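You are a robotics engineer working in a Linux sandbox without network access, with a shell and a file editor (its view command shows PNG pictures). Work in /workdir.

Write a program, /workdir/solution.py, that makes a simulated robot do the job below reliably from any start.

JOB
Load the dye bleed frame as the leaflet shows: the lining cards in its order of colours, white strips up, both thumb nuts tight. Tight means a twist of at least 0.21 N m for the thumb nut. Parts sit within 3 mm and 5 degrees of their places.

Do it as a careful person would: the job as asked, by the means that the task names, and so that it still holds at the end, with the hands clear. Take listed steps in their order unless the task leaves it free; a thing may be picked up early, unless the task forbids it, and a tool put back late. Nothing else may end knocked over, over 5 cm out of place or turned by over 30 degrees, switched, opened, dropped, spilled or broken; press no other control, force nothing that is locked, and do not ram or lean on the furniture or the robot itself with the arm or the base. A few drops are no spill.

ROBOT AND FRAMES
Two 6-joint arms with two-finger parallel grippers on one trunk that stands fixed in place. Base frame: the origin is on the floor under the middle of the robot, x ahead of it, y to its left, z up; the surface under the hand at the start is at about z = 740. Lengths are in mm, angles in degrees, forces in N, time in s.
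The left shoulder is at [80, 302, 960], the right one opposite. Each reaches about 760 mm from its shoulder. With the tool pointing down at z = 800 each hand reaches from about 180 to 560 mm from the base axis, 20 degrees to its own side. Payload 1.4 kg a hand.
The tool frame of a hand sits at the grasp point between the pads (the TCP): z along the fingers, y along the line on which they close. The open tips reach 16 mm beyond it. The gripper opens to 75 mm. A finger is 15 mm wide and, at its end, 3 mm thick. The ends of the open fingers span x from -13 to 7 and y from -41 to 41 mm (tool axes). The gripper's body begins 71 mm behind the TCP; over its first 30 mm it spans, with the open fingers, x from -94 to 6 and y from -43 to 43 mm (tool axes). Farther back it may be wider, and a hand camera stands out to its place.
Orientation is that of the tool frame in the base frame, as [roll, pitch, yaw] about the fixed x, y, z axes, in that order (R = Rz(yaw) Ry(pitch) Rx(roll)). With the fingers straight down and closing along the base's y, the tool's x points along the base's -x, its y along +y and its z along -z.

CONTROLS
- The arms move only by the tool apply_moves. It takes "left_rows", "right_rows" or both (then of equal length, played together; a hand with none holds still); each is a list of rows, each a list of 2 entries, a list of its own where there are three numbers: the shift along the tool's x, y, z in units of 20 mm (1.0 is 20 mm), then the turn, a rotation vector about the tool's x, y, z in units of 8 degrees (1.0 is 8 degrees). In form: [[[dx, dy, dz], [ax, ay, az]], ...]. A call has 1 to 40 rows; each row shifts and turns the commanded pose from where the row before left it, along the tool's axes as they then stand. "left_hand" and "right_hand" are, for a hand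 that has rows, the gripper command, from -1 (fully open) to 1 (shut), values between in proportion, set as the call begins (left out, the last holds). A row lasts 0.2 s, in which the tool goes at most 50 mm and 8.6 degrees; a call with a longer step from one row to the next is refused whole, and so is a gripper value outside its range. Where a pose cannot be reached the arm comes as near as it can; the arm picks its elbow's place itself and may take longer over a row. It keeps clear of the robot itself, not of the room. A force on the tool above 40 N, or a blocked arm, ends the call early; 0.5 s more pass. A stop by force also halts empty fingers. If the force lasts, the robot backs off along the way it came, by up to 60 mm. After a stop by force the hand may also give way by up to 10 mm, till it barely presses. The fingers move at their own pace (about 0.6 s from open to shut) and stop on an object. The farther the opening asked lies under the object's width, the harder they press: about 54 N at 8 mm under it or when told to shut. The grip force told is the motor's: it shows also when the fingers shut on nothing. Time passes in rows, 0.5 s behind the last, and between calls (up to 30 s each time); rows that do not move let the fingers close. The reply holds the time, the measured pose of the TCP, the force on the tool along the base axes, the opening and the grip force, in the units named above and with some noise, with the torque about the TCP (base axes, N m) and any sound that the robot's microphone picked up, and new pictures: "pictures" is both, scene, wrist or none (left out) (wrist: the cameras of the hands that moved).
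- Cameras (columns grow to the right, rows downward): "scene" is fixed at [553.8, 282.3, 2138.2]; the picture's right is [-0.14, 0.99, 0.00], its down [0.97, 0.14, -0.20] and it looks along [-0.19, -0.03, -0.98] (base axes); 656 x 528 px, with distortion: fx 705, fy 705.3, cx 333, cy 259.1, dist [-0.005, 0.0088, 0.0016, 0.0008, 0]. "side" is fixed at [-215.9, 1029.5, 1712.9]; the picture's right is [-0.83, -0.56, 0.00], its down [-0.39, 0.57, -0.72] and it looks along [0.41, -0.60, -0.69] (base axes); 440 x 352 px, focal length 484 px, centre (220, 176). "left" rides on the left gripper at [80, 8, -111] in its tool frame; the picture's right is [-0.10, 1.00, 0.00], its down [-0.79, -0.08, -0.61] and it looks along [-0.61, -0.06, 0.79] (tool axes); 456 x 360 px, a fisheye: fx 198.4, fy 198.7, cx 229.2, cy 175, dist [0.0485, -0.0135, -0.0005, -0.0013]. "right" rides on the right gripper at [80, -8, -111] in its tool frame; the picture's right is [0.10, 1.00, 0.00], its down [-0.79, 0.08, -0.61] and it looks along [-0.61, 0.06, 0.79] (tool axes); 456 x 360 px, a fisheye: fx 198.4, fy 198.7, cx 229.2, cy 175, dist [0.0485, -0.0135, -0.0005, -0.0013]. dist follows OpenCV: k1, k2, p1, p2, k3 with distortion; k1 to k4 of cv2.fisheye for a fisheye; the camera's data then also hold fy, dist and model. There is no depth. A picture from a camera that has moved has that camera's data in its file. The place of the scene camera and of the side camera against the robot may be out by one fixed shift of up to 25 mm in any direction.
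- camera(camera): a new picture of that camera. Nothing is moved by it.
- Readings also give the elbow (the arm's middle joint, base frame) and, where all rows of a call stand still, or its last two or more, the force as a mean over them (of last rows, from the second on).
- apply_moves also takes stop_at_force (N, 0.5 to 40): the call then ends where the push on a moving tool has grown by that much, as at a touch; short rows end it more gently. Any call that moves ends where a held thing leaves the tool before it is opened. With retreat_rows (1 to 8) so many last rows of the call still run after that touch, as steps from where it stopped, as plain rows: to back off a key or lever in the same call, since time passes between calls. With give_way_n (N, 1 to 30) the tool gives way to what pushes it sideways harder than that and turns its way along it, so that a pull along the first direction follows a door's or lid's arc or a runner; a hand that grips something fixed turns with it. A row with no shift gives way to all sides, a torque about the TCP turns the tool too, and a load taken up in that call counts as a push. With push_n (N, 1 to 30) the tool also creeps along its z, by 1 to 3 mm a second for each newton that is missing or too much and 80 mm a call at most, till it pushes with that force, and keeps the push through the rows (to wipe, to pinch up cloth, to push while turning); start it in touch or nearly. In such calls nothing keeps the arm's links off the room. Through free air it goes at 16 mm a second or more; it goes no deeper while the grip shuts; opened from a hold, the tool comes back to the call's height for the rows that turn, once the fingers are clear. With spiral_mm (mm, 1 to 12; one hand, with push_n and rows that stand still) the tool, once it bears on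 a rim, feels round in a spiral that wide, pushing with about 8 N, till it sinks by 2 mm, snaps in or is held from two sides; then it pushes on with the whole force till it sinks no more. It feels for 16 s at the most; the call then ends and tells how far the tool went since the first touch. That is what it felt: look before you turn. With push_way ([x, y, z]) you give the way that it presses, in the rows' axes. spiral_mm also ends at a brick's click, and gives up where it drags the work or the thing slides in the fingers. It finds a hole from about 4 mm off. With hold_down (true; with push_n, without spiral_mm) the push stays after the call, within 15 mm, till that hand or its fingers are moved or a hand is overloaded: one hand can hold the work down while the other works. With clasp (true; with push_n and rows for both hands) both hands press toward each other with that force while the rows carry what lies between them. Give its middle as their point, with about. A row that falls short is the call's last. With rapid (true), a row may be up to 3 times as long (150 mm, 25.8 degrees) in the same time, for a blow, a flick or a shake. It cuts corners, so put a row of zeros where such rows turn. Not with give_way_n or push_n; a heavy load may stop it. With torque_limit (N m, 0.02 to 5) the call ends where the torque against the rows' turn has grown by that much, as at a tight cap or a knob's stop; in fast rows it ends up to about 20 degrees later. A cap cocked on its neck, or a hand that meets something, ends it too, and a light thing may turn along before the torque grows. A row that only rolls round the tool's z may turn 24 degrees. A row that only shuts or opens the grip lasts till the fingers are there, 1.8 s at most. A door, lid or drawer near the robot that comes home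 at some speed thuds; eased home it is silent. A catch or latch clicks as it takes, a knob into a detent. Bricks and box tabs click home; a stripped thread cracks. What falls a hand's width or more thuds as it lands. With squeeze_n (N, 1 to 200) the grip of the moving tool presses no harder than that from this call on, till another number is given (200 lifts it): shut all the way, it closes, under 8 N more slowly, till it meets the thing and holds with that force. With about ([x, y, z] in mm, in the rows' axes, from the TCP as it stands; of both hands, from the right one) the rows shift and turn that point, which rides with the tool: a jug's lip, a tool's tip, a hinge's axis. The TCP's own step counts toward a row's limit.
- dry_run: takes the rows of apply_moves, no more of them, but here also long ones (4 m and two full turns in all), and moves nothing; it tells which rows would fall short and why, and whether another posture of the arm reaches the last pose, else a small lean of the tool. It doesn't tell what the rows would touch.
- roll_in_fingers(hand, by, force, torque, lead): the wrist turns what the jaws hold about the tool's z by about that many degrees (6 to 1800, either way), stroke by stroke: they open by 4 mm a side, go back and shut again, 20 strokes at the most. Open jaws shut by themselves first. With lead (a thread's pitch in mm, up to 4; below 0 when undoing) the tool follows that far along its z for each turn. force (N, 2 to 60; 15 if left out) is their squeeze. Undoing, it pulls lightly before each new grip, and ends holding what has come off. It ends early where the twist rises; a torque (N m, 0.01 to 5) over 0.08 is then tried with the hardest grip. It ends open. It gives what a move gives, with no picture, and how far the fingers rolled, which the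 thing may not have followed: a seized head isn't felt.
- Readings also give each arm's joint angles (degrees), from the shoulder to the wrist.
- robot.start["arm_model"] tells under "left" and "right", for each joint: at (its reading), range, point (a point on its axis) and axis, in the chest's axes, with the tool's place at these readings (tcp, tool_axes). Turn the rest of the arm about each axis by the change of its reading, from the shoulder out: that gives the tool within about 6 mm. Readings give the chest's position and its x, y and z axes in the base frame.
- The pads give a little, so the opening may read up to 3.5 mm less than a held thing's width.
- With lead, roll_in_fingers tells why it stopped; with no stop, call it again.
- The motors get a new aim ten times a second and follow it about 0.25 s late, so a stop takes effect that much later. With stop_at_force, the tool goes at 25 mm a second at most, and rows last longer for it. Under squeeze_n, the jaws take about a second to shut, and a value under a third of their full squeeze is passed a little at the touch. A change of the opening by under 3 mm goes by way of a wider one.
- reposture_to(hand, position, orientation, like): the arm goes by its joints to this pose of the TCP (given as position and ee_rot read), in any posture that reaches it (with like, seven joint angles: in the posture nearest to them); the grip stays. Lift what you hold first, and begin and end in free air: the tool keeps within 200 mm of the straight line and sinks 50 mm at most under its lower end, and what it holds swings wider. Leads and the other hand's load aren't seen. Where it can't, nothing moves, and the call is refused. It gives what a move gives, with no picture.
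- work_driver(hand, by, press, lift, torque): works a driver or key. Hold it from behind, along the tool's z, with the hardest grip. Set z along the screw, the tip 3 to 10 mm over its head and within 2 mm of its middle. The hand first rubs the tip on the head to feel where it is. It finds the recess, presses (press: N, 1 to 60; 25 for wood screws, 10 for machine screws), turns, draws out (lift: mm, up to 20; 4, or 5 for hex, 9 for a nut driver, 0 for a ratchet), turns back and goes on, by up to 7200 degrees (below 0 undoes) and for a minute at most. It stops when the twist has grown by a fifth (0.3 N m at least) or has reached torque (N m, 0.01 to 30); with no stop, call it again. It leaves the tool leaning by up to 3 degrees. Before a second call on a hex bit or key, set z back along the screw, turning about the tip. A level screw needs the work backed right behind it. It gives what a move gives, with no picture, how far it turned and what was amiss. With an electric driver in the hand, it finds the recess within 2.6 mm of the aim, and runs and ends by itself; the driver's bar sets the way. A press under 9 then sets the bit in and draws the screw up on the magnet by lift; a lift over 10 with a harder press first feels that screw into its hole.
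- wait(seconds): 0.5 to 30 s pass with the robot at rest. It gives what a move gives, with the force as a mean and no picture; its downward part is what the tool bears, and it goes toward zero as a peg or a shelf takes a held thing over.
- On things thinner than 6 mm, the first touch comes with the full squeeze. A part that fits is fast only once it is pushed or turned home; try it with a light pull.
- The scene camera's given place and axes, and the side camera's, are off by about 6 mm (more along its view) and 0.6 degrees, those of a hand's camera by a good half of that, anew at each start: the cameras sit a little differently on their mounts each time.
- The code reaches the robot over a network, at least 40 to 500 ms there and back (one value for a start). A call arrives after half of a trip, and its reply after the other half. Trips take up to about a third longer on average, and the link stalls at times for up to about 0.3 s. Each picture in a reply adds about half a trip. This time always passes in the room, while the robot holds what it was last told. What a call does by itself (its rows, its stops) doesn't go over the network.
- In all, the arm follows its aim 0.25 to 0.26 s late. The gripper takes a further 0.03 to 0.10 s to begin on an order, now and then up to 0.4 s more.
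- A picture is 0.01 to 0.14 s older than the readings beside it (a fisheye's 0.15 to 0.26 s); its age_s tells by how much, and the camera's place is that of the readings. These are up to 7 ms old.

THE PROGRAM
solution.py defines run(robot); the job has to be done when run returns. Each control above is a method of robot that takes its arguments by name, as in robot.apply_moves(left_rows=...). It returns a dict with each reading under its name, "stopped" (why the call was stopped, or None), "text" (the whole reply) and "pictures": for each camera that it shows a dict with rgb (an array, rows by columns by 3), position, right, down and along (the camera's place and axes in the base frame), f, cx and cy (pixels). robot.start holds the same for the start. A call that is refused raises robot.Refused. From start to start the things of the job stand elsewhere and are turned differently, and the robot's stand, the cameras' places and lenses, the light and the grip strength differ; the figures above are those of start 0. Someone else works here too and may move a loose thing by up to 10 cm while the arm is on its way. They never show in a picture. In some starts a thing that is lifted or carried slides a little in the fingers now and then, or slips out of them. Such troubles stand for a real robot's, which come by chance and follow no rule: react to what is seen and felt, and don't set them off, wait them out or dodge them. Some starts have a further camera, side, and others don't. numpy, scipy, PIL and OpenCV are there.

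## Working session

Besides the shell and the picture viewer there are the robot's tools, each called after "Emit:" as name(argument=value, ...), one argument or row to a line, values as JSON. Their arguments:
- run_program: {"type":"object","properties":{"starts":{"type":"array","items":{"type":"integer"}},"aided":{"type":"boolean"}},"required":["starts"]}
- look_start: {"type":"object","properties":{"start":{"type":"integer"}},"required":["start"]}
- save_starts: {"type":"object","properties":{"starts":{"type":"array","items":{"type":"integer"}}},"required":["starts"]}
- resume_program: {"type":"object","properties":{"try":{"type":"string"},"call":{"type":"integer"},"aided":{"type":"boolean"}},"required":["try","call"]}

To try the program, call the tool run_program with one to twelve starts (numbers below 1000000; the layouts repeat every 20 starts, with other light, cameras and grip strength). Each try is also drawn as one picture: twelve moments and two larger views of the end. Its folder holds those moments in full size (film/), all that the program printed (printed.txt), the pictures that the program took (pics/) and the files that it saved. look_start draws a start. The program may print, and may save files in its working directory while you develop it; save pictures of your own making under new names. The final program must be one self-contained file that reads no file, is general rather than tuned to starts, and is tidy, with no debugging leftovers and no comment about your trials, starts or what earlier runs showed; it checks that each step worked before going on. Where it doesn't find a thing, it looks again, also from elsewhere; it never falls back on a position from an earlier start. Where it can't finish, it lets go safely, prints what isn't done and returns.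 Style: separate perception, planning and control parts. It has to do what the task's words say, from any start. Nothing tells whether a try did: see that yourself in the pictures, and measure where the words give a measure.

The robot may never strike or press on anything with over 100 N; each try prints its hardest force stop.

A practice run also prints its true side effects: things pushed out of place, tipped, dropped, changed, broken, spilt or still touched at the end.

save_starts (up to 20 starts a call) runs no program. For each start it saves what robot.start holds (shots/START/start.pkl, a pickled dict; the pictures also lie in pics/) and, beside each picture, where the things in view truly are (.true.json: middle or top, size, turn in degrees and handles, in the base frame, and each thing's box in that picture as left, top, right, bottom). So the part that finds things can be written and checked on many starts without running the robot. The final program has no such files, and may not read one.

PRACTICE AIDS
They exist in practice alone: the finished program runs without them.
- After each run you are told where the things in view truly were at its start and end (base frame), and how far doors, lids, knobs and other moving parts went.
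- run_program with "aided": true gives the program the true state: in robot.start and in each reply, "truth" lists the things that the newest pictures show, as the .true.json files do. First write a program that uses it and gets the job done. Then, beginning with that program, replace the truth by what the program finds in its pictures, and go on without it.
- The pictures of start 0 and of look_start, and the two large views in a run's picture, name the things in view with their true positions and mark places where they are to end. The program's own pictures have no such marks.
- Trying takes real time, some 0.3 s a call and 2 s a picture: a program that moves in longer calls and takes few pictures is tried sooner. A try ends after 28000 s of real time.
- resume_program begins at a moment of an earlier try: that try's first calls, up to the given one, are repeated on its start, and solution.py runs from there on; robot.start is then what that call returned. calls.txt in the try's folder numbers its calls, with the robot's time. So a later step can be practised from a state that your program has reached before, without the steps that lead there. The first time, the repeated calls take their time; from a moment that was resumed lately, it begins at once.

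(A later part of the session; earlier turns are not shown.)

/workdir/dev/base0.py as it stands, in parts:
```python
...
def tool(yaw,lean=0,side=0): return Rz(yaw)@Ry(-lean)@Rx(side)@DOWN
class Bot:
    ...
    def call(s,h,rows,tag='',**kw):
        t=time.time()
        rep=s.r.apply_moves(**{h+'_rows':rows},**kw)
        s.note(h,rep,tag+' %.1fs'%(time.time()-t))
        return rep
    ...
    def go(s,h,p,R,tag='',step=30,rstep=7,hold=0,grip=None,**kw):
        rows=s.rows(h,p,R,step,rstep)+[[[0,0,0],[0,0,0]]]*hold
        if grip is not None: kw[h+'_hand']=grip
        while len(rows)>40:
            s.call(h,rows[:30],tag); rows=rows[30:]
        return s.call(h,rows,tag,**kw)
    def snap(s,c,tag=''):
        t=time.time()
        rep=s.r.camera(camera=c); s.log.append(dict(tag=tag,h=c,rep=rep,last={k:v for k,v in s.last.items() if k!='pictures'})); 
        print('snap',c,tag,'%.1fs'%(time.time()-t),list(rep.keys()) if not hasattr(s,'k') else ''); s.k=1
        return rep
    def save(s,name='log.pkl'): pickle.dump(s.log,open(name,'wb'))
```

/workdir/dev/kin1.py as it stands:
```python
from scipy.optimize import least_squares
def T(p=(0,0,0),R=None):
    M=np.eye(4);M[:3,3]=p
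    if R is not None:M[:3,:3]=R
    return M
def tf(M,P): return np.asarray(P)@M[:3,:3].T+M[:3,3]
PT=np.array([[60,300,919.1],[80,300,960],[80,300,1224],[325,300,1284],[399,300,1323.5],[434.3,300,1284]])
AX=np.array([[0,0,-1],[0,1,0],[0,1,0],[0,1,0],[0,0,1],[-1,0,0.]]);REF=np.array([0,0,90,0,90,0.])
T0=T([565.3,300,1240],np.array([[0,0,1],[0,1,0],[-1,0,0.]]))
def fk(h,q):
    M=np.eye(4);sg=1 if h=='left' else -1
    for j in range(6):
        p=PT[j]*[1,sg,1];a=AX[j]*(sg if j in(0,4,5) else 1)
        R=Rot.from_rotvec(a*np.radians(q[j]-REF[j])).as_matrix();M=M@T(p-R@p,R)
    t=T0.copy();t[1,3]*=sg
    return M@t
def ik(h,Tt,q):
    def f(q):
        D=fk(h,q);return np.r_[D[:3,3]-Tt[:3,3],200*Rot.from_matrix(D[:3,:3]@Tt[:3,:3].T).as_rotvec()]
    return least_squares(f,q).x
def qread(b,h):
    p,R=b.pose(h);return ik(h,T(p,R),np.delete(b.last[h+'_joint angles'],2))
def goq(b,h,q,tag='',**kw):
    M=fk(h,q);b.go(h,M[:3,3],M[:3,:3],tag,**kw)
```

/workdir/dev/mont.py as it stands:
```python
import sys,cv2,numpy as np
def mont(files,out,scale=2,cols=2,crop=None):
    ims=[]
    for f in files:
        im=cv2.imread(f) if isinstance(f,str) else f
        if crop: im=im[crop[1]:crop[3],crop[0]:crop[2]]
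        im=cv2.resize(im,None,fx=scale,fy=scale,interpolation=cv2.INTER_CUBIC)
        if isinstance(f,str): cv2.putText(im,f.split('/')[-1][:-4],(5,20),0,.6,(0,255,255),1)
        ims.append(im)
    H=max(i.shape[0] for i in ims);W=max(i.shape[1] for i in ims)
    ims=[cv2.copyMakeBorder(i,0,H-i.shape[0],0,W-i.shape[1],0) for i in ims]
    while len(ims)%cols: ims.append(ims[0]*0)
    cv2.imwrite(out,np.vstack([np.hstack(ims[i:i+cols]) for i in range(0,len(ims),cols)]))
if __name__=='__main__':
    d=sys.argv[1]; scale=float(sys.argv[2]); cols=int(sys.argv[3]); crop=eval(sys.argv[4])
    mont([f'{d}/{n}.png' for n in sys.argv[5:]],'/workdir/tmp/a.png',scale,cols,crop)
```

```bash
cd /workdir; cat dev/an3.py dev/an4.py dev/an5.py dev/an6.py dev/an1.py dev/an2.py
```

```text
import pickle,sys
sys.path.insert(0,'/workdir/dev')
from fit0 import *
import fit0
from mont import mont
from scipy.sparse import lil_matrix
def prep(p):
    if 'img' not in p: p['img']=cv2.GaussianBlur(255*(p['rgb'].astype(np.float32)/255)**2.2,(0,0),.6)
    return p['img']
fit0.prep=prep
S0=np.array([[6.5,19,-52],[6.5,6.5,-8],[6.5,2,16],[6.5,0,16],[-3,0,16],[-24,.5,-10],[-45,2,-33]],float)
N=[16,10,2,3,10,10]
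def fE(S,w,closed=False):
    out=[]
    for s in(1,-1):
        V=S*[1,s,1]+[0,s*w/2,0]
        for i,n in enumerate(N):
            if closed and i>2: continue
            u=((np.arange(n)+.5)/n)[:,None]; u=.5+(u-.5)*(.5 if n<4 else .9)
            t=V[i+1]-V[i];out.append(np.c_[V[i]+u*t,np.tile(s*t/np.linalg.norm(t),(n,1))])
    return np.vstack(out)
def nominal(h):
    X=T([80.5,7.9,-111.5],Rot.from_rotvec(np.radians([-28.44,-31.39,91.77])).as_matrix())
    if h=='right': X=np.diag([1,-1,1,1.])@X@np.diag([-1,1,1,1.])
    return X
def findpol(p,uv,n,r,sg):
    s,g=profile(p,uv,n,r);m=np.maximum(sg*g.sum(2),0);k=(m*np.exp(-.5*(s/r)**2)).argmax(1);i=np.arange(len(uv))
    w=np.zeros(len(uv));o=np.zeros(len(uv))
    for d in range(-4,5):
        kk=np.clip(k+d,0,len(s)-1);ww=np.maximum(m[i,kk]-.7*m[i,k],0);w+=ww;o+=ww*s[kk]
    return o/(w+1e-9),m[i,k]>15
if __name__=='__main__':
    V=[];X=[]
    for i in range(40):
        s=pickle.load(open(f'shots/{i}/start.pkl','rb'))
        for h in('left','right'):
            if i==0: print(h,inv(nominal(h))@inv(toolpose(s,h))@campose(s['pictures'][h]))
            V.append((s['pictures'][h],len(X),75.,h));X.append(nominal(h))
    L=pickle.load(open('runs/003_start0/log.pkl','rb'))
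    for e in L:
        if e['tag'].startswith('above pins '): V.append((e['rep']['pictures']['left'],0,e['rep']['left_grip_width'],'left'))
    p=V[0][0];uv,n=pn(p,inv(X[0]),fE(S0,75));print(uv[0],n[0])
    sg=1 if n[0,0]>0 else -1
    # coarse
    for p,k,w,h in V[:80]:
        img=cv2.GaussianBlur(p['rgb'].astype(np.float32).sum(2),(0,0),1.5);best=(-1e9,None)
        uv,n=pn(p,inv(X[k]),fE(S0,w))
        for dx in range(-12,13):
            for dy in range(-12,13):
                q=(uv+[dx,dy]).astype(np.float32);a=q+(sg*2*n).astype(np.float32);b=q-(sg*2*n).astype(np.float32)
                d=cv2.remap(img,a[None,:,0],a[None,:,1],1)-cv2.remap(img,b[None,:,0],b[None,:,1],1)
                sc=np.tanh(d/100).sum()
                if sc>best[0]:best=(sc,(dx,dy))
        X[k]=X[k]@T([-best[1][0]*.65,-best[1][1]*.65,0])
    x=np.r_[S0.ravel(),np.concatenate([np.r_[(inv(nominal(V[k][3]))@X[k])[:3,3],0,0,0] for k in range(80)])]
    X0=[nominal(V[k][3]) for k in range(80)]
    sS=np.array([[1,5,.01],[1,5,5],[2,2,2],[2,.1,2],[4,.1,2],[6,2,.01],[6,2,.01]]).ravel()
    for r in(5,4,3,2,1.5,1.2):
        S=x[:21].reshape(7,3);obs=[]
        for p,k,w,h in V:
            uv,n=pn(p,inv(X0[k]@pert(x[21+6*k:27+6*k])),fE(S,w,w<10));o,ok=findpol(p,uv,n,r,sg);obs.append((uv+o[:,None]*n,n,ok))
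        def f(x):
            S=x[:21].reshape(7,3)
            return np.concatenate([(((proj(p,tf(inv(X0[k]@pert(x[21+6*k:27+6*k])),fE(S,w,w<10)[:,:3]))-tg)*n).sum(1))[ok]*(1 if w>70 else 3) for (p,k,w,h),(tg,n,ok) in zip(V,obs)]+[.2*(x[:21]-S0.ravel())/sS,.3*x[21:]/np.tile([2.5,2.5,2.5,.4,.4,.4],80),[(x[6]-x[9])*3,(x[8]-x[11])*3,(x[14]-x[11])*3]])
        J=lil_matrix((len(f(x)),len(x)));a=0
        for (p,k,w,h),(tg,n,ok) in zip(V,obs): J[a:a+ok.sum(),:21]=1;J[a:a+ok.sum(),21+6*k:27+6*k]=1;a+=ok.sum()
        for j in range(len(x)):J[a+j,j]=1
        J[-3:,:21]=1
        res=least_squares(f,x,jac_sparsity=J,loss='soft_l1',f_scale=r/4,max_nfev=12,x_scale='jac');x=res.x
        print(r,np.median(abs(res.fun[:a])),x[:21].reshape(7,3).round(2).tolist())
    m=x[21:].reshape(-1,6);print(m[::2].mean(0),m[1::2].mean(0),m.std(0));print(m[[0,1,20,21,4,5]])
    S=x[:21].reshape(7,3)
    mont([draw(p,inv(X0[k]@pert(x[21+6*k:27+6*k])),fE(S,w,w<10),s=4)[135*4:275*4,120*4:340*4] for p,k,w,h in [V[0],V[5],V[-1],V[-2]]],'tmp/a.png',1,2)
import pickle,sys
sys.path.insert(0,'/workdir/dev')
from an2 import *
import an3
from an3 import nominal,fE,findpol
from mont import mont
S=np.array([[9.06,19.85,-52.0],[8.69,6.32,-18.58],[7.68,2.15,9.81],[6.87,-0.46,9.98],[-4.6,-0.39,10.37],[-21.32,-0.28,-10.0],[-42.51,1.36,-33.0]])+[-.2,0,3]
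def gmask(p,h,w):
    m=np.zeros((360,456),np.uint8);X=inv(nominal(h))
    for s in(1,-1):
        V=np.vstack([[9,25,-75],S,[-70,2,-50],[-40,0,-75]])*[1,s,1]+[0,s*w/2,0]
        cv2.fillPoly(m,[proj(p,tf(X,V)).astype(np.int32)],1)
    m[240:]=1
    yy,xx=np.mgrid[:360,:456];m[np.hypot(xx-229,yy-175)>222]=1
    return cv2.dilate(m,np.ones((15,15),np.uint8))>0
def baseE(M): return np.vstack([rect(129.4,95.5,16)]+[circ(a*27,b*35,16,5.5) for a in(1,-1) for b in(1,-1)]+[cyl(M,a*43,0,21,70,4) for a in(1,-1)])
def sh(E,x,y): return E+[x,y,0,0,0,0]
platesE=np.vstack([sh(rect(76,58,18),x,y) for x,y in[(-55,-100),(55,-100),(-55,0),(55,0),(55,100)]]+[rect(210,270,4,5)])
cardsE=np.vstack([sh(rect(75,57,15),x,y) for x,y in[(-55,-100),(55,-100),(-55,0),(55,0)]]+[rect(210,270,4,5)])
def frames(D):
    P=D['acrylic plate'];c=np.array([q[:2,3] for q in P]);R=P[0][:2,:2]
    O=P[0].copy();O[:2,3]=(c-np.array([[11,-20]])@R.T).mean(0)
    C=[D[c+' lining card'][0] for c in('red','yellow','green','purple')];c=np.array([q[:2,3] for q in C]);R=C[0][:2,:2]
    O2=C[0].copy();O2[:2,3]=(c-np.array([[0,-50]])@R.T).mean(0)
    return dict(base=D['frame base'][0],plates=O,cards=O2)
if __name__=='__main__':
  out={}
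  for run in ['0','10','2']:
    L=pickle.load(open(f'runs/005_start{run}/log.pkl','rb'));F=frames(truth(L));V=[];ims=[];prev={}
    for e in L:
        k=e['tag'].split()[0];h=e['h'];q=np.array(e['rep'][h+'_joint angles']);dq=q-prev.get(h,q);prev[h]=q
        if k not in F or h not in e['rep']['pictures']: continue
        p=e['rep']['pictures'][h];M0=inv(campose(p))@F[k];mask=gmask(p,h,75)
        E=baseE if k=='base' else platesE if k=='plates' else cardsE
        E0=E(M0) if callable(E) else E
        uv=proj(p,tf(M0,E0[:,:3]));ok=(uv[:,1]>0)&(uv[:,1]<359)&(uv[:,0]>0)&(uv[:,0]<455);ok[ok]=~mask[uv[ok,1].astype(int),uv[ok,0].astype(int)]
        M=coarse(p,M0,E0[ok]);M,I=fit(p,M,E,mask=mask)
        V.append(dict(k=k,h=h,M=M,q=q,dq=dq,tool=toolpose(e['rep'],h),res=np.median(abs(I['res'])),n=I['ok'].sum()))
        if k!='base':ims.append(draw(p,M,I['E'][I['ok']],s=2)[:520])
    out[run]=(V,F)
    if run=='10':mont(ims,'tmp/a.png',.55,4)
  pickle.dump(out,open('tmp/poses.pkl','wb'))
import pickle,sys
sys.path.insert(0,'/workdir/dev')
from an4 import *
PT=np.array([[60,300,919.1],[80,300,960],[80,300,1224],[325,300,1284],[399,300,1323.5],[434.3,300,1284]])
AX=np.array([[0,0,-1],[0,1,0],[0,1,0],[0,1,0],[0,0,1],[-1,0,0.]]);REF=np.array([0,0,90,0,90,0.])
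T0=T([565.3,300,1240],np.array([[0,0,1],[0,1,0],[-1,0,0.]]))
def fk(h,q,joints=False):
    M=np.eye(4);sg=1 if h=='left' else -1;J=[]
    for j in range(6):
        p=PT[j]*[1,sg,1];a=AX[j]*(sg if j in(0,4,5) else 1);J.append((tf(M,p),M[:3,:3]@a))
        R=Rot.from_rotvec(a*np.radians(q[j]-REF[j])).as_matrix();M=M@T(p-R@p,R)
    t=T0.copy();t[1,3]*=sg
    return (M@t,J) if joints else M@t
def ik(h,Tt,q):
    def f(q):
        D=fk(h,q);return np.r_[D[:3,3]-Tt[:3,3],200*Rot.from_matrix(D[:3,:3]@Tt[:3,:3].T).as_rotvec()]
    return least_squares(f,q).x
def grav(h,q):
    M,J=fk(h,q,True);cm=[((J[1][0]+J[2][0])/2,1.3,1),((J[2][0]+J[3][0])/2,1.,2),(J[4][0],.4,3),(J[5][0],.4,4),(tf(M,[-40,0,-100]),.7,5)]
    return np.array([sum(np.cross(c-p,[0,0,-9.81*m])@a for c,m,l in cm if l>=j)/1000 for j,(p,a) in enumerate(J)])
if __name__=='__main__':
  out=pickle.load(open('tmp/poses.pkl','rb'))
  for run,(V,F) in out.items():
    V=[v for v in V if v['h']=='left'];h='left'
    for v in V:
        q=np.delete(v['q'],2);v['q6']=ik(h,v['tool'],q);v['g']=grav(h,q);v['s']=np.tanh(np.delete(v['dq'],2)/.5)
    print('fk check',np.abs([v['q6']-np.delete(v['q'],2) for v in V]).max(0))
    for mode in range(4):
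        def f(x,raw=False):
            r=[]
            for v in V:
                i=['base','plates','cards'].index(v['k']);o=x[12+3*i:15+3*i]
                O=F[v['k']]@pert([o[0],o[1],0,0,0,o[2]])
                q=v['q6']+x[:6]+(x[21:27]*v['g'] if mode&1 else 0)+(x[27:33]*v['s'] if mode&2 else 0)
                Tt=fk(h,q);Tm=O@inv(v['M'])@inv(nominal(h)@pert(x[6:12]))
                r.append(np.r_[Tm[:3,3]-Tt[:3,3],np.degrees(Rot.from_matrix(Tm[:3,:3]@Tt[:3,:3].T).as_rotvec())])
            r=np.array(r)
            return r if raw else np.r_[(r/[.7,.7,.7,.3,.3,.3]).ravel(),x/np.r_[[3]*6,3,3,3,.5,.5,.5,[.5,.5,.5]*3,[1]*6,[.5]*6]]
        res=least_squares(f,np.zeros(33),loss='soft_l1');x=res.x;r=f(x,True)
        print(run,mode,'rms',1.48*np.median(abs(r),0),'off',x[:6],'cam',x[6:12],'sag',x[21:27],'bl',x[27:33])
from an5 import *
for run in['0','10','2']:
  L=pickle.load(open(f'/workdir/runs/005_start{run}/log.pkl','rb'))
  for h in('left','right'):
    A=[];prev=None
    for e in L:
        if e['h']!=h or 'cmd' not in e: continue
        r=e['rep'];q=ik(h,toolpose(r,h),np.delete(r[h+'_joint angles'],2));qc=ik(h,T(*e['cmd']),q)
        if abs(qc-q).max()>5: break
        M,J=fk(h,q,True);F=np.array(r[h+'_contact_force']);Mo=np.array(r[h+'_moment'])
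        tau=np.array([a@(np.cross(M[:3,3]-p,F)/1000+Mo) for p,a in J])
        if prev is not None: A.append((qc-q,tau,qc-prev,grav(h,q)))
        prev=qc
    A=np.array(A);print(run,h,len(A))
    for j in range(6):
        d,t,m,g=A[:,:,j].T;big=abs(m)>2
        X=np.c_[d,g,1+0*g];c=np.linalg.lstsq(X,t,rcond=None)[0]
        X2=np.c_[np.sign(m),g,1+0*g][big];c2=np.linalg.lstsq(X2,d[big],rcond=None)[0]
        print('  j',j,'tau~d,g,1',c,'res %.3f'%np.std(t-X@c),'| lag~sign,g,1',c2,'res %.2f'%np.std(d[big]-X2@c2), 'g %.1f %.1f'%(g.min(),g.max()))
    if run=='0' and h=='left':
        for a in A[:16]: print(a[2],a[0],a[1])
import pickle,sys
sys.path.insert(0,'dev')
from fit0 import *
def cyl(M,x,y,z0,z1,r,step=3):
    c=inv(M)[:3,3];d=np.array([x,y])-c[:2];L=np.linalg.norm(d);d/=L;a=np.arccos(r/L);out=[]
    for sg in(1,-1):
        u=-d*np.cos(a)+sg*np.array([-d[1],d[0]])*np.sin(a);q=np.array([x,y])+r*u
        out.append(seg([*q,z0],[*q,z1],step,0) if sg<0 else seg([*q,z1],[*q,z0],step,0))
    return np.vstack(out)
H=16
def baseE(M,x=(27,35,5.4,43,3.6,130,96)):
    return np.vstack([rect(x[5],x[6],H)[:176]]*0+[rect(130,96,H)*[x[5]/130,x[6]/96,1,1,1,1]]+[circ(a*x[0],b*x[1],H,x[2]) for a in(1,-1) for b in(1,-1)]+[cyl(M,a*x[3],0,H+5,70,x[4]) for a in(1,-1)])
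if __name__=='__main__':
  for run in ['0','10','2']:
    L=pickle.load(open(f'runs/005_start{run}/log.pkl','rb'));D=truth(L)
    V=[];ims=[]
    for e in [e for e in L if e['tag'].startswith('base')]:
        p=e['rep']['pictures']['left'];M0=inv(campose(p))@D['frame base'][0]
        M=coarse(p,M0,baseE(M0)[:260]);M,info=fit(p,M,baseE)
        V.append((p,M,info));ims.append(draw(p,M,baseE(M),s=1))
        Ct=D['frame base'][0]@inv(M);C=campose(p);dT=Ct@inv(C);tcp=np.array(e['rep']['left_position'])
        print(run,'res %.2f'%np.median(abs(info['res'])),'cam',Ct[:3,3]-C[:3,3],'tcp',tf(dT,tcp)-tcp,'rot',np.degrees(Rot.from_matrix(dT[:3,:3]).as_rotvec()),e['rep']['left_joint angles'])
    def f(x):
        sh=np.r_[x[:5],130,96]
        return np.concatenate([(((proj(p,tf(M@pert(x[5+6*i:11+6*i]),baseE(M,sh)[:,:3]))-I['tg'])*I['n']).sum(1))[I['ok']] for i,(p,M,I) in enumerate(V[:8])])
    r=least_squares(f,np.r_[27,35,5.4,43,3.6,np.zeros(48)],loss='cauchy',f_scale=.2,max_nfev=15);print(r.x[:5])
import pickle,sys
sys.path.insert(0,'dev')
from an1 import *
import fit0
def tE(M,E): return np.c_[tf(M,E[:,:3]),E[:,3:6]@M[:3,:3].T]
def grid(p,M,z,xr,yr,s=3):
    X,Y=np.meshgrid(np.arange(xr[0],xr[1],1/s),np.arange(yr[0],yr[1],1/s))
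    im=warp(p,np.stack([X,Y,0*X+z],-1),inv(M))
    for x in range(xr[0],xr[1],10): cv2.line(im,((x-xr[0])*s,0),((x-xr[0])*s,2000),(0,255,255) if x%50==0 else (0,160,0),1)
    for y in range(yr[0],yr[1],10): cv2.line(im,(0,(y-yr[0])*s),(2000,(y-yr[0])*s),(0,255,255) if y%50==0 else (0,160,0),1)
    return im
if __name__=='__main__':
    for g in (1,1.6,2.2):
      def prep(p):
        if p.get('g')!=g: p['g']=g;p['img']=cv2.GaussianBlur(255*(p['rgb'].astype(np.float32)/255)**g,(0,0),.6)
        return p['img']
      fit0.prep=prep
      for run in ['0','10','2']:
        L=pickle.load(open(f'runs/005_start{run}/log.pkl','rb'));D=truth(L);V=[]
        for e in [e for e in L if e['tag'].startswith('base')][:8]:
            p=e['rep']['pictures']['left'];M0=inv(campose(p))@D['frame base'][0]
            M=coarse(p,M0,baseE(M0)[:260]);M,info=fit(p,M,baseE);V.append((p,M,info))
        def f(x):
            sh=np.r_[x[:5],130,96]
            return np.concatenate([(((proj(p,tf(M@pert(x[5+6*i:11+6*i]),baseE(M,sh)[:,:3]))-I['tg'])*I['n']).sum(1))[I['ok']] for i,(p,M,I) in enumerate(V[:8])])
        r=least_squares(f,np.r_[27,35,5.4,43,3.6,np.zeros(48)],loss='cauchy',f_scale=.2,max_nfev=15);print(g,run,r.x[:5],np.median(abs(r.fun)))
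```

```bash
cd /workdir; python3 dev/mont.py runs/006_start0/pics 2 2 "(0,0,456,260)" 047_left 048_left 051_left 052_left 053_left 055_left
```

```text
(no output)
```

View /workdir/tmp/a.png

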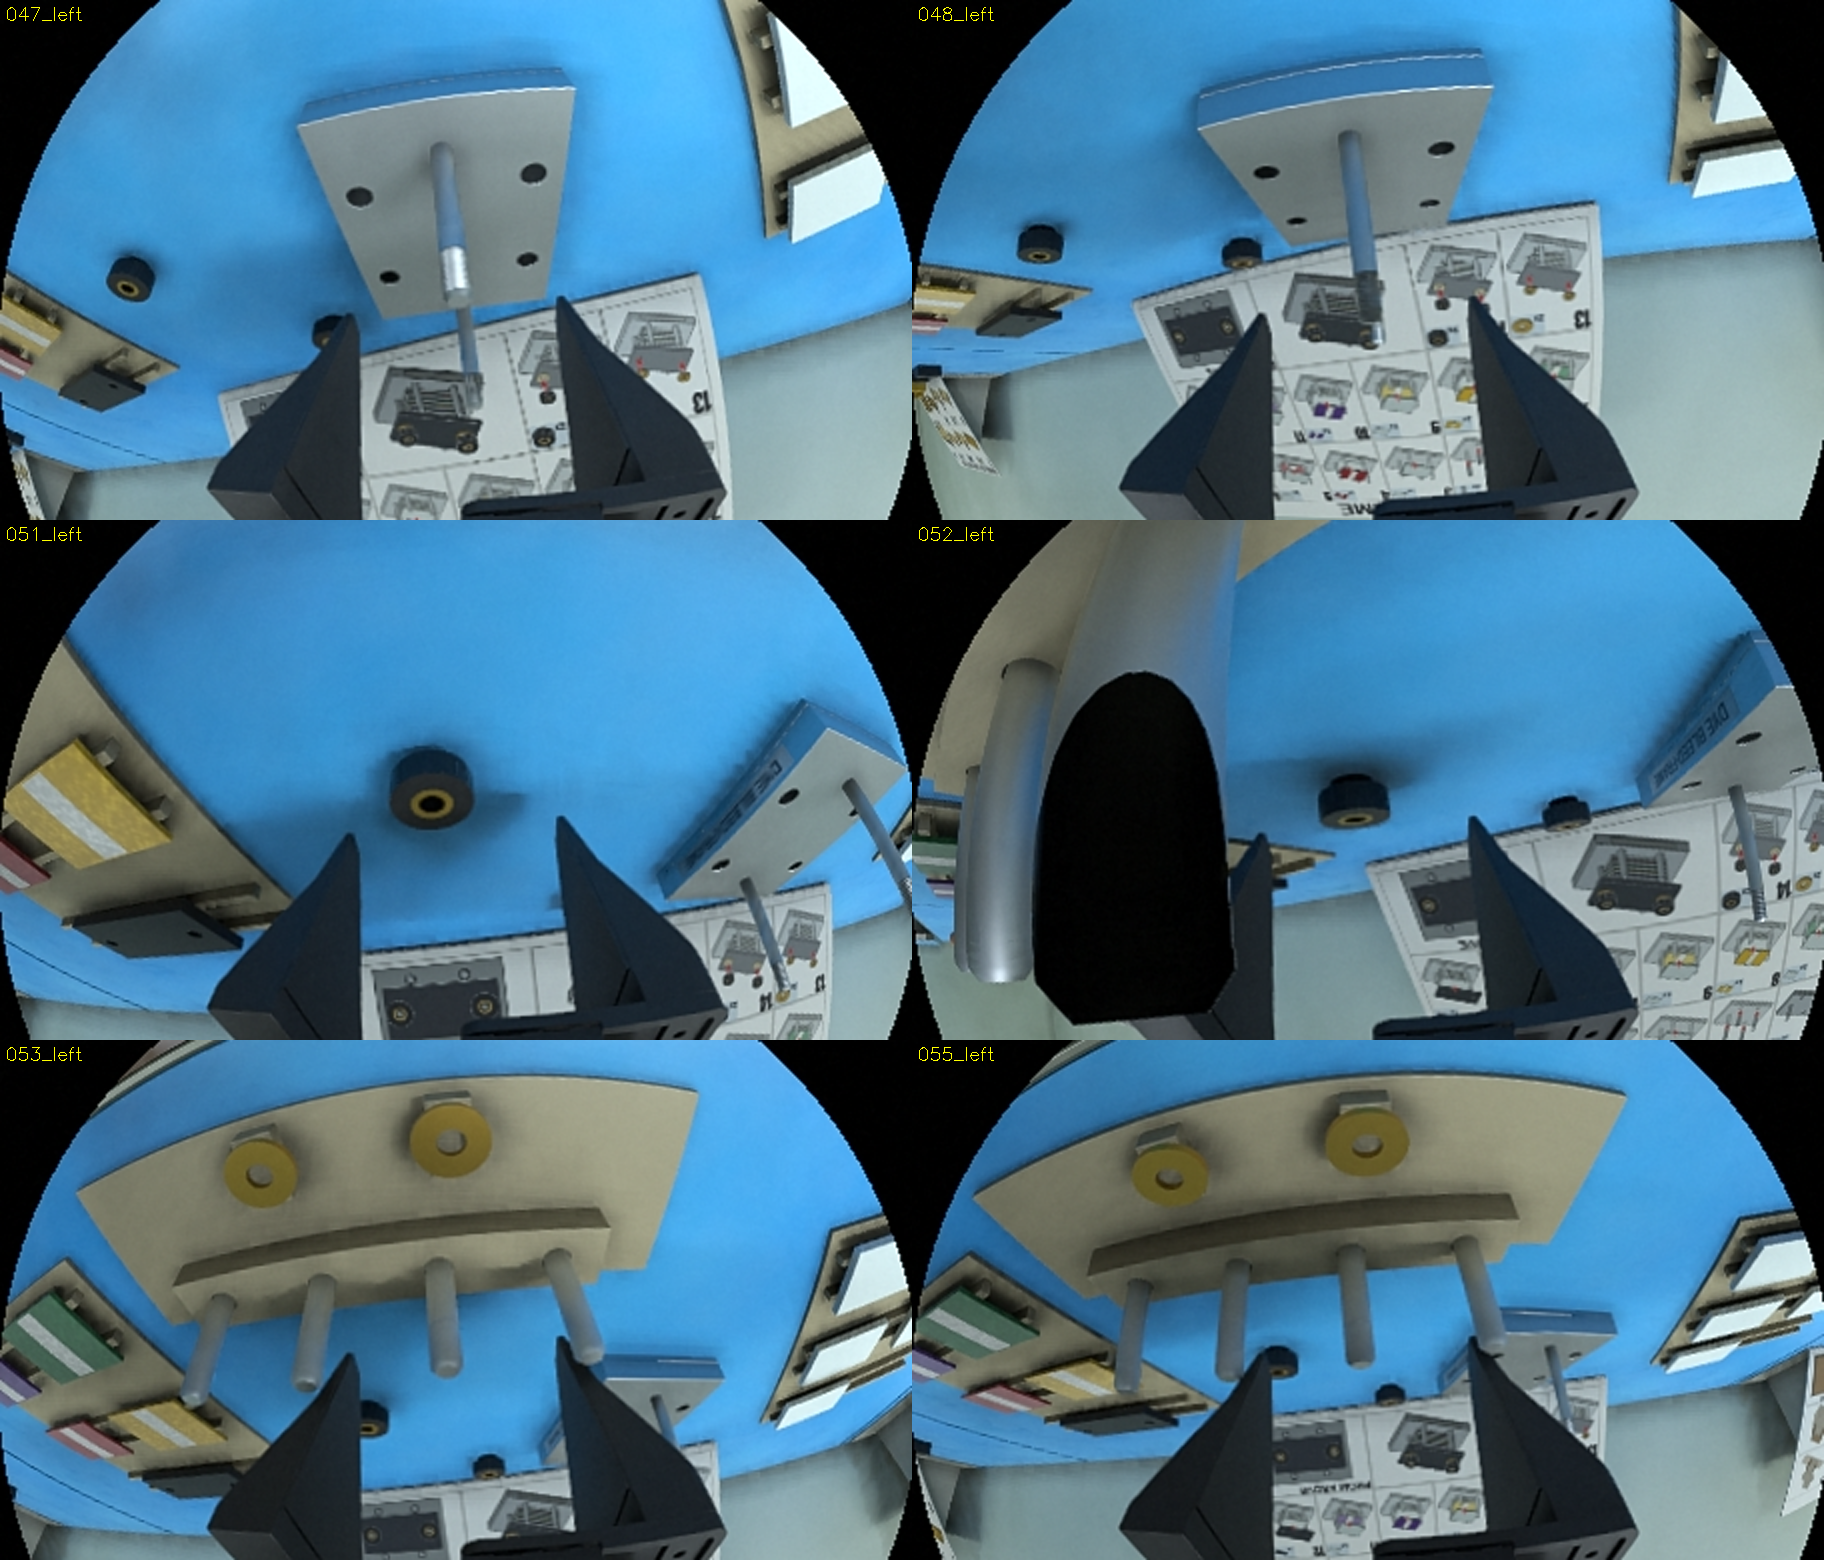

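```bash
cd /workdir; head -36 runs/006_start0/out.txt | cut -c1-130; python3 - <<'E'
import json,glob,numpy as np
for i in range(20):
    T={}
    for f in glob.glob(f'shots/{i}/pics/*.true.json'):
        d=json.load(open(f))
        if i==0 and 'scene' in f: print(str(d)[:900])
        for t in (d if isinstance(d,list) else d.get('things',d.get('truth'))): T[(t['name'],tuple(t['centre']))]=t
    b=[t for k,t in T.items() if k[0]=='frame base'][0];r=[t for k,t in T.items() if k[0].startswith('red')][0]
    x,y=b['centre'][:2];s=300 if y>0 else -300
    az=np.degrees(np.arctan2(y-s,x-60));rel=(b['yaw']-az+90)%180-90
    print(i,'base',x,y,b['yaw'],'d',round(np.hypot(x-60,y-s)),'rel',round(rel),'| red',r['centre'][:2],r['yaw'],'dR',round(np.hypot(r['centre'][0]-60,r['centre'][1]+300)),'dL',round(np.hypot(r['centre'][0]-60,r['centre'][1]-300)),'base dR',round(np.hypot(x-60,y+300)))
E
```

```text
2 [1.88 1.34 1.87 1.1  1.89 1.92] [0.6, 0.7, 0.9] [-0.04, -0.01, -0.01] 6.0
1.6 [1.63 1.4  1.74 1.35 1.8  1.88] [-1.9, -0.6, -0.2] [-0.01, -0.04, 0.01] 6.8
1.2 [1.36 1.3  1.88 1.02 1.42 1.31] [-1.4, -0.9, -0.5] [0.03, 0.0, 0.01] 7.6
0.8 [0.89 1.3  1.62 0.88 1.27 1.  ] [-2.1, -0.5, -1.4] [0.0, 0.01, 0.02] 8.4
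0.4 [0.56 1.05 1.25 0.49 0.58 0.57] [1.7, -0.2, 0.0] [0.0, 0.05, 0.0] 9.2
0 [0.28 0.83 0.73 0.21 0.17 0.38] [-1.0, -0.4, -0.6] [0.0, 0.01, 0.05] 10.1
-0.4 [ 0.01  0.44 -0.11 -0.07  0.15 -0.15] [3.5, -0.4, -0.5] [0.01, 0.05, 0.04] 11.0
-0.8 [-0.66  0.18 -0.8  -0.09 -0.52 -0.42] [-1.1, -0.3, -1.3] [0.0, -0.01, 0.01] 11.8
-1.2 [-0.97 -0.2  -0.93 -0.59 -0.69 -1.03] [-0.6, -0.9, -0.6] [0.01, 0.01, 0.02] 12.6
-1.6 [-1.51 -0.96 -1.02 -1.18 -1.51 -1.51] [2.8, 0.4, -0.4] [0.07, 0.02, 0.04] 13.4
-2 [-1.94 -1.5  -1.16 -1.55 -1.53 -1.77] [-0.9, 0.2, -0.9] [-0.01, -0.01, 0.05] 14.2
-2 [-1.95 -1.48 -1.21 -1.52 -1.54 -1.78] [0.2, -0.6, -1.6] [0.05, 0.02, 0.02] 15.0
-2 [-1.94 -1.55 -1.12 -1.64 -1.5  -1.78] [1.1, -0.2, -1.0] [0.01, 0.02, 0.02] 15.8
-1.5 [-1.67 -1.54 -1.09 -1.66 -1.4  -1.53] [1.8, 0.6, 1.0] [-0.03, 0.06, -0.02] 16.6
-1 [-1.17 -1.56 -0.72 -1.51 -1.16 -1.28] [1.2, 0.5, 0.2] [0.0, 0.02, 0.01] 17.4
-0.5 [-0.84 -1.44 -0.45 -0.76 -0.88 -0.83] [-0.9, 1.3, 0.0] [0.01, -0.04, -0.05] 18.2
0 [-0.2  -0.58  0.04 -0.5  -0.23 -0.04] [-1.7, -0.1, 0.2] [-0.02, -0.04, -0.02] 19.0
0 [-0.2  -0.58  0.04 -0.5  -0.23 -0.04] [-0.9, 0.2, 0.0] [0.03, 0.0, -0.03] 19.8
0.5 [ 0.2  -0.23  0.73 -0.21  0.21  0.03] [-1.7, 0.0, 0.5] [0.0, -0.01, -0.01] 20.6
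1 [0.81 0.44 0.78 0.5  0.87 0.79] [-0.4, 0.5, 0.6] [0.01, 0.0, -0.03] 21.4
1.2 [0.86 0.67 1.36 0.76 0.85 0.76] [-2.3, 1.2, -0.3] [0.0, -0.02, 0.01] 22.2
1.4 [1.04 0.65 1.47 0.81 0.94 0.85] [0.5, 0.7, 0.7] [-0.02, -0.02, -0.02] 23.0
1.6 [1.16 0.97 1.48 1.17 1.02 1.33] [-1.5, 0.2, 0.4] [-0.02, -0.01, 0.01] 23.8
1.6 [1.16 0.95 1.52 1.16 1.02 1.33] [0.3, 0.1, 0.6] [0.01, 0.01, -0.04] 24.7
0 [0.32 0.85 0.27 0.57 0.22 0.12] [-2.0, -0.5, -1.1] [-0.01, -0.01, 0.02] 25.5
0 [0.29 0.87 0.17 0.65 0.22 0.1 ] [-0.5, -0.5, -1.0] [0.0, 0.04, 0.0] 26.3
0 [0.3  0.87 0.16 0.66 0.25 0.19] [-0.6, -0.2, -1.2] [-0.06, 0.01, 0.03] 27.1
-1.6 [-1.33 -0.44 -1.39 -0.93 -1.28 -1.39] [2.3, -0.4, -0.9] [0.02, 0.06, 0.01] 27.9
0 [-0.11 -0.59 -0.47 -0.19 -0.23  0.02] [-1.7, 0.7, 0.5] [-0.01, -0.02, -0.03] 28.8
1 [0.87 0.34 0.49 0.72 0.7  1.01] [0.0, 0.4, 0.8] [0.0, 0.0, 0.01] 29.8
-1 [-0.75  0.1  -1.13  0.12 -0.77 -0.72] [1.6, -0.1, -0.4] [0.0, 0.04, 0.01] 31.0
0.7 [0.35 0.15 0.07 0.43 0.6  0.32] [1.2, -0.2, 0.8] [0.0, 0.0, -0.03] 31.9
-0.7 [-0.38  0.11 -0.31 -0.12 -0.31 -0.58] [1.4, -0.6, -0.5] [0.0, 0.03, 0.02] 32.6
0 [-0.33  0.12 -0.21 -0.23 -0.29 -0.53] [2.1, -0.6, 1.3] [0.0, 0.01, -0.05] 33.4
0 [-0.33  0.18 -0.31 -0.09 -0.33 -0.52] [1.6, -0.3, 1.2] [0.0, 0.0, -0.02] 34.3
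wait [-0.3   0.07 -0.08 -0.21 -0.32 -0.49]
{'time_s': 0.0, 'things': [{'name': 'frame base', 'centre': [488.0, 318.0, 783.0], 'size': [130.0, 96.0, 86.0], 'yaw': -13.0, 'tilt': 0, 'foot_top_z': [740.0, 826.0], 'box': [317, 334, 388, 415]}, {'name': 'red lining card', 'centre': [415.0, -114.0, 753.0], 'size': [75.0, 57.0, 3.0], 'yaw': -87.0, 'tilt': 0, 'foot_top_z': [752.0, 755.0], 'box': [120, 290, 162, 322]}, {'name': 'acrylic plate', 'centre': [337.0, 470.0, 755.0], 'size': [76.0, 58.0, 6.0], 'yaw': -69.0, 'tilt': 0, 'foot_top_z': [752.0, 758.0], 'box': [418, 291, 462, 327]}, {'name': 'green lining card', 'centre': [309.0, -9.0, 753.0], 'size': [75.0, 57.0, 3.0], 'yaw': -87.0, 'tilt': 0, 'foot_top_z': [752.0, 755.0], 'box': [182, 249, 223, 277]}, {'name': 'acrylic plate', 'centre': [298.0, 573.0, 755.0], 'size': [76.0, 58.0, 6.0], 'yaw': -69.0, 'tilt': 0, 'foot_top_z': [752.0, 758.0], 'box': [471, 279, 515, 316]}, {'name': 'yel
0 base 488.0 318.0 -13.0 d 428 rel -15 | red [415.0, -114.0] -87.0 dR 401 dL 545 base dR 752
1 base 560.0 324.0 112.0 d 501 rel -71 | red [505.0, -123.0] -98.0 dR 479 dL 614 base dR 800
2 base 480.0 274.0 40.0 d 421 rel 44 | red [423.0, -126.0] -86.0 dR 403 dL 560 base dR 711
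3 base 516.0 321.0 104.0 d 456 rel -79 | red [477.0, -133.0] -93.0 dR 449 dL 601 base dR 770
4 base 598.0 219.0 -60.0 d 544 rel -51 | red [495.0, -161.0] -94.0 dR 457 dL 634 base dR 748
5 base 473.0 126.0 -91.0 d 448 rel -68 | red [378.0, -199.0] -96.0 dR 334 dL 592 base dR 593
6 base 534.0 281.0 -39.0 d 474 rel -37 | red [535.0, -137.0] -90.0 dR 502 dL 645 base dR 750
7 base 601.0 269.0 83.0 d 542 rel 86 | red [479.0, -111.0] -94.0 dR 460 dL 587 base dR 785
8 base 497.0 118.0 78.0 d 473 rel -79 | red [428.0, -169.0] -98.0 dR 391 dL 596 base dR 605
9 base 596.0 193.0 89.0 d 547 rel -80 | red [493.0, -117.0] -88.0 dR 470 dL 601 base dR 728
10 base 476.0 226.0 -42.0 d 423 rel -32 | red [444.0, -92.0] -88.0 dR 437 dL 549 base dR 671
11 base 499.0 271.0 -57.0 d 440 rel -53 | red [415.0, -101.0] -74.0 dR 407 dL 536 base dR 720
12 base 550.0 184.0 46.0 d 504 rel 59 | red [477.0, -94.0] -93.0 dR 465 dL 574 base dR 689
13 base 523.0 276.0 -158.0 d 464 rel 25 | red [459.0, -145.0] -80.0 dR 428 dL 598 base dR 739
14 base 452.0 313.0 100.0 d 392 rel -82 | red [417.0, -81.0] -89.0 dR 419 dL 522 base dR 728
15 base 468.0 295.0 166.0 d 408 rel -13 | red [420.0, -75.0] -86.0 dR 425 dL 520 base dR 721
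16 base 542.0 142.0 74.0 d 507 rel -88 | red [473.0, -180.0] -94.0 dR 430 dL 633 base dR 654
17 base 537.0 244.0 -33.0 d 480 rel -26 | red [474.0, -82.0] -81.0 dR 468 dL 563 base dR 724
18 base 469.0 -211.0 -97.0 d 419 rel 71 | red [441.0, -621.0] -80.0 dR 498 dL 997 base dR 419
19 base 565.0 279.0 153.0 d 505 rel -25 | red [529.0, -165.0] -86.0 dR 488 dL 660 base dR 768
```

```bash
cd /workdir; cat > dev/e4.py <<'E'
def run(robot):
    b=Bot(robot); h='left'; out=open('out.txt','w'); rng=np.random.default_rng(0)
    T_={}
    for t in robot.start['truth']: T_.setdefault(t['name'],[]).append(t)
    B=T_['frame base'][0]
    Z=[[[0,0,0],[0,0,0]]]
    r=robot.dry_run(left_rows=Z);print({k:v for k,v in r.items() if k!='pictures'},file=out)
    b.go('right',[330,-330,950],tool(0),'park')
    b.go(h,[480,300,880],tool(20,20),'a')
    r=robot.dry_run(left_rows=Z);print(r['text'],file=out)
    r=robot.dry_run(left_rows=[[[-20,0,0],[0,0,0]]]);print(r['text'],file=out)
    q0=ik(h,T(*b.cmd[h]),qread(b,h));L=np.array([.25,.75,.6,.35,.35,.35])
    # single joints, tiny steps
    for j in (0,1,2):
        d=np.zeros(6)
        for k in range(24):
            d[j]+=.15 if k<14 else -.3
            goq(b,h,q0+d,'single%d'%j)
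    # all joints, various styles
    for style in range(3):
        for k in range(45):
            q=qread(b,h);sg=np.sign(q0+rng.normal(0,.5,6)-q);qc=q+sg*(L+rng.uniform(-.25,.45,6))+[0,-.2,-.3,0,0,0]
            if style==0: goq(b,h,qc,'fast')
            elif style==1: goq(b,h,qc,'slow',step=2,rstep=.4)
            else: goq(b,h,qc,'hold',hold=4)
    # descents
    for step in (1,3,8):
        for k in range(2):
            b.go(h,[480,300,900],tool(20,20),'up')
            for z in range(892,850,-8): b.go(h,[480,300,z],tool(20,20),'down%d'%step,step=step)
    # base
    a=np.radians(B['yaw']);u=np.array([np.cos(a),np.sin(a)]);S=np.array(B['centre'][:2])-43*u
    b.go(h,[*S,880],tool(B['yaw'],15),'a',hold=2,pictures='wrist')
    b.go(h,[*S,800],tool(B['yaw'],15),'a',hold=2,pictures='wrist')
    b.call(h,Z*5,'grip',left_hand=1,pictures='wrist')
    for k in range(1,9): b.go(h,[*(S-5*k*u),800],tool(B['yaw'],15),'pull',step=3,hold=3)
    b.snap(h,'pulled')
    for k in range(1,5): b.go(h,[*(S-40*u-[0,10*k]),800],tool(B['yaw'],15),'side',step=3,hold=3)
    b.call(h,Z*5,'open',left_hand=-1,pictures='wrist')
    b.go(h,[*(S-40*u-[0,40]),900],tool(B['yaw'],15),'a',pictures='both')
    b.save()
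    print('\n'*1500)
E
cat dev/base0.py dev/kin1.py dev/e4.py > solution.py
```

```text
(no output)
```

Emit:
run_program(
  starts=[0],
  aided=true,
)

```text
start 0: the program ran to its end; ended at 325 s after 272 calls; force stops 0; side effects: none; picture: runs/007_start0/film.png
truly, at the start (base frame, mm): frame base middle [488.0, 318.0, 783.0], turned -13.0 degrees; red lining card middle [415.0, -114.0, 753.0], turned -87.0 degrees; acrylic plate middle [337.0, 470.0, 755.0], turned -69.0 degrees; green lining card middle [309.0, -9.0, 753.0], turned -87.0 degrees; acrylic plate middle [298.0, 573.0, 755.0], turned -69.0 degrees; yellow lining card middle [409.0, -4.0, 753.0], turned -87.0 degrees; acrylic plate middle [431.0, 506.0, 755.0], turned -69.0 degrees; acrylic plate middle [524.0, 541.0, 755.0], turned -69.0 degrees; purple lining card middle [315.0, -119.0, 753.0], turned -87.0 degrees; guide pin middle [322.0, 250.0, 774.0], turned -94.0 degrees; guide pin middle [320.0, 206.0, 774.0], turned -94.0 degrees; guide pin middle [317.0, 162.0, 774.0], turned -94.0 degrees; acrylic plate middle [392.0, 609.0, 755.0], turned -69.0 degrees; guide pin middle [314.0, 118.0, 774.0], turned -94.0 degrees; brass washer middle [273.0, 217.0, 753.0], turned -94.0 degrees; brass washer middle [270.0, 157.0, 753.0], turned -94.0 degrees
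truly, at the end (base frame, mm): frame base middle [484.0, 317.0, 783.0], turned -11.0 degrees; red lining card middle [415.0, -114.0, 753.0], turned -87.0 degrees; acrylic plate middle [337.0, 470.0, 755.0], turned -69.0 degrees; green lining card middle [309.0, -9.0, 753.0], turned -87.0 degrees; acrylic plate middle [298.0, 573.0, 755.0], turned -69.0 degrees; yellow lining card middle [409.0, -4.0, 753.0], turned -87.0 degrees; acrylic plate middle [431.0, 506.0, 755.0], turned -69.0 degrees; acrylic plate middle [524.0, 541.0, 755.0], turned -69.0 degrees; purple lining card middle [315.0, -119.0, 753.0], turned -87.0 degrees; guide pin middle [322.0, 250.0, 774.0], turned -94.0 degrees; guide pin middle [320.0, 206.0, 774.0], turned -94.0 degrees; guide pin middle [317.0, 162.0, 774.0], turned -94.0 degrees; acrylic plate middle [392.0, 609.0, 755.0], turned -69.0 degrees; guide pin middle [314.0, 118.0, 774.0], turned -94.0 degrees; brass washer middle [273.0, 217.0, 753.0], turned -94.0 degrees; brass washer middle [270.0, 157.0, 753.0], turned -94.0 degrees
5] w 7.8 54.1 q [-5.0, 25.1, 0.0, 115.1, 17.6, 83.2, -17.2] 
side 1.5s t 317.6 left p [445.6 325.3 810.7] err [38.47  8.63 10.7 ] [-0.1  -7.89  0.18] F [6.6, 2.9, -0.2] M [-0.5, -0.05, -0.08] w 7.8 54.1 q [-4.1, 25.0, 0.0, 115.2, 17.5, 85.1, -16.1] 
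side 1.1s t 319.6 left p [444.9 321.8 811.7] err [37.77 15.13 11.7 ] [ 1.42 -7.72  0.85] F [7.0, 3.5, -2.4] M [-0.48, -0.03, -0.07] w 7.8 54.0 q [-2.8, 24.7, 0.0, 115.4, 17.6, 87.3, -14.8] 
side 1.2s t 321.6 left p [443.1 317.3 812.8] err [35.97 20.63 12.8 ] [ 2.57 -7.46  1.49] F [6.1, 6.2, -0.6] M [-0.36, -0.11, -0.02] w 7.7 53.8 q [-1.5, 24.3, 0.0, 115.6, 17.9, 89.0, -13.4] 
open 1.6s t 323.6 left p [409.3 302.1 803.9] err [2.17 5.43 3.9 ] [ 0.75 -0.18 -0.09] F [0.9, 0.6, -0.3] M [0.05, -0.03, -0.01] w 75.0 0.0 q [0.0, 24.3, 0.0, 116.8, 24.1, 87.4, -12.8] 
a 1.6s t 325.1 left p [405.8 302.1 898.7] err [-1.33  5.43 -1.3 ] [0.58 0.79 0.1 ] F [-0.5, -0.8, -1.3] M [0.06, -0.05, 0.01] w 75.0 0.1 q [-0.1, 15.0, 0.0, 105.4, 45.7, 87.2, -12.7]
```

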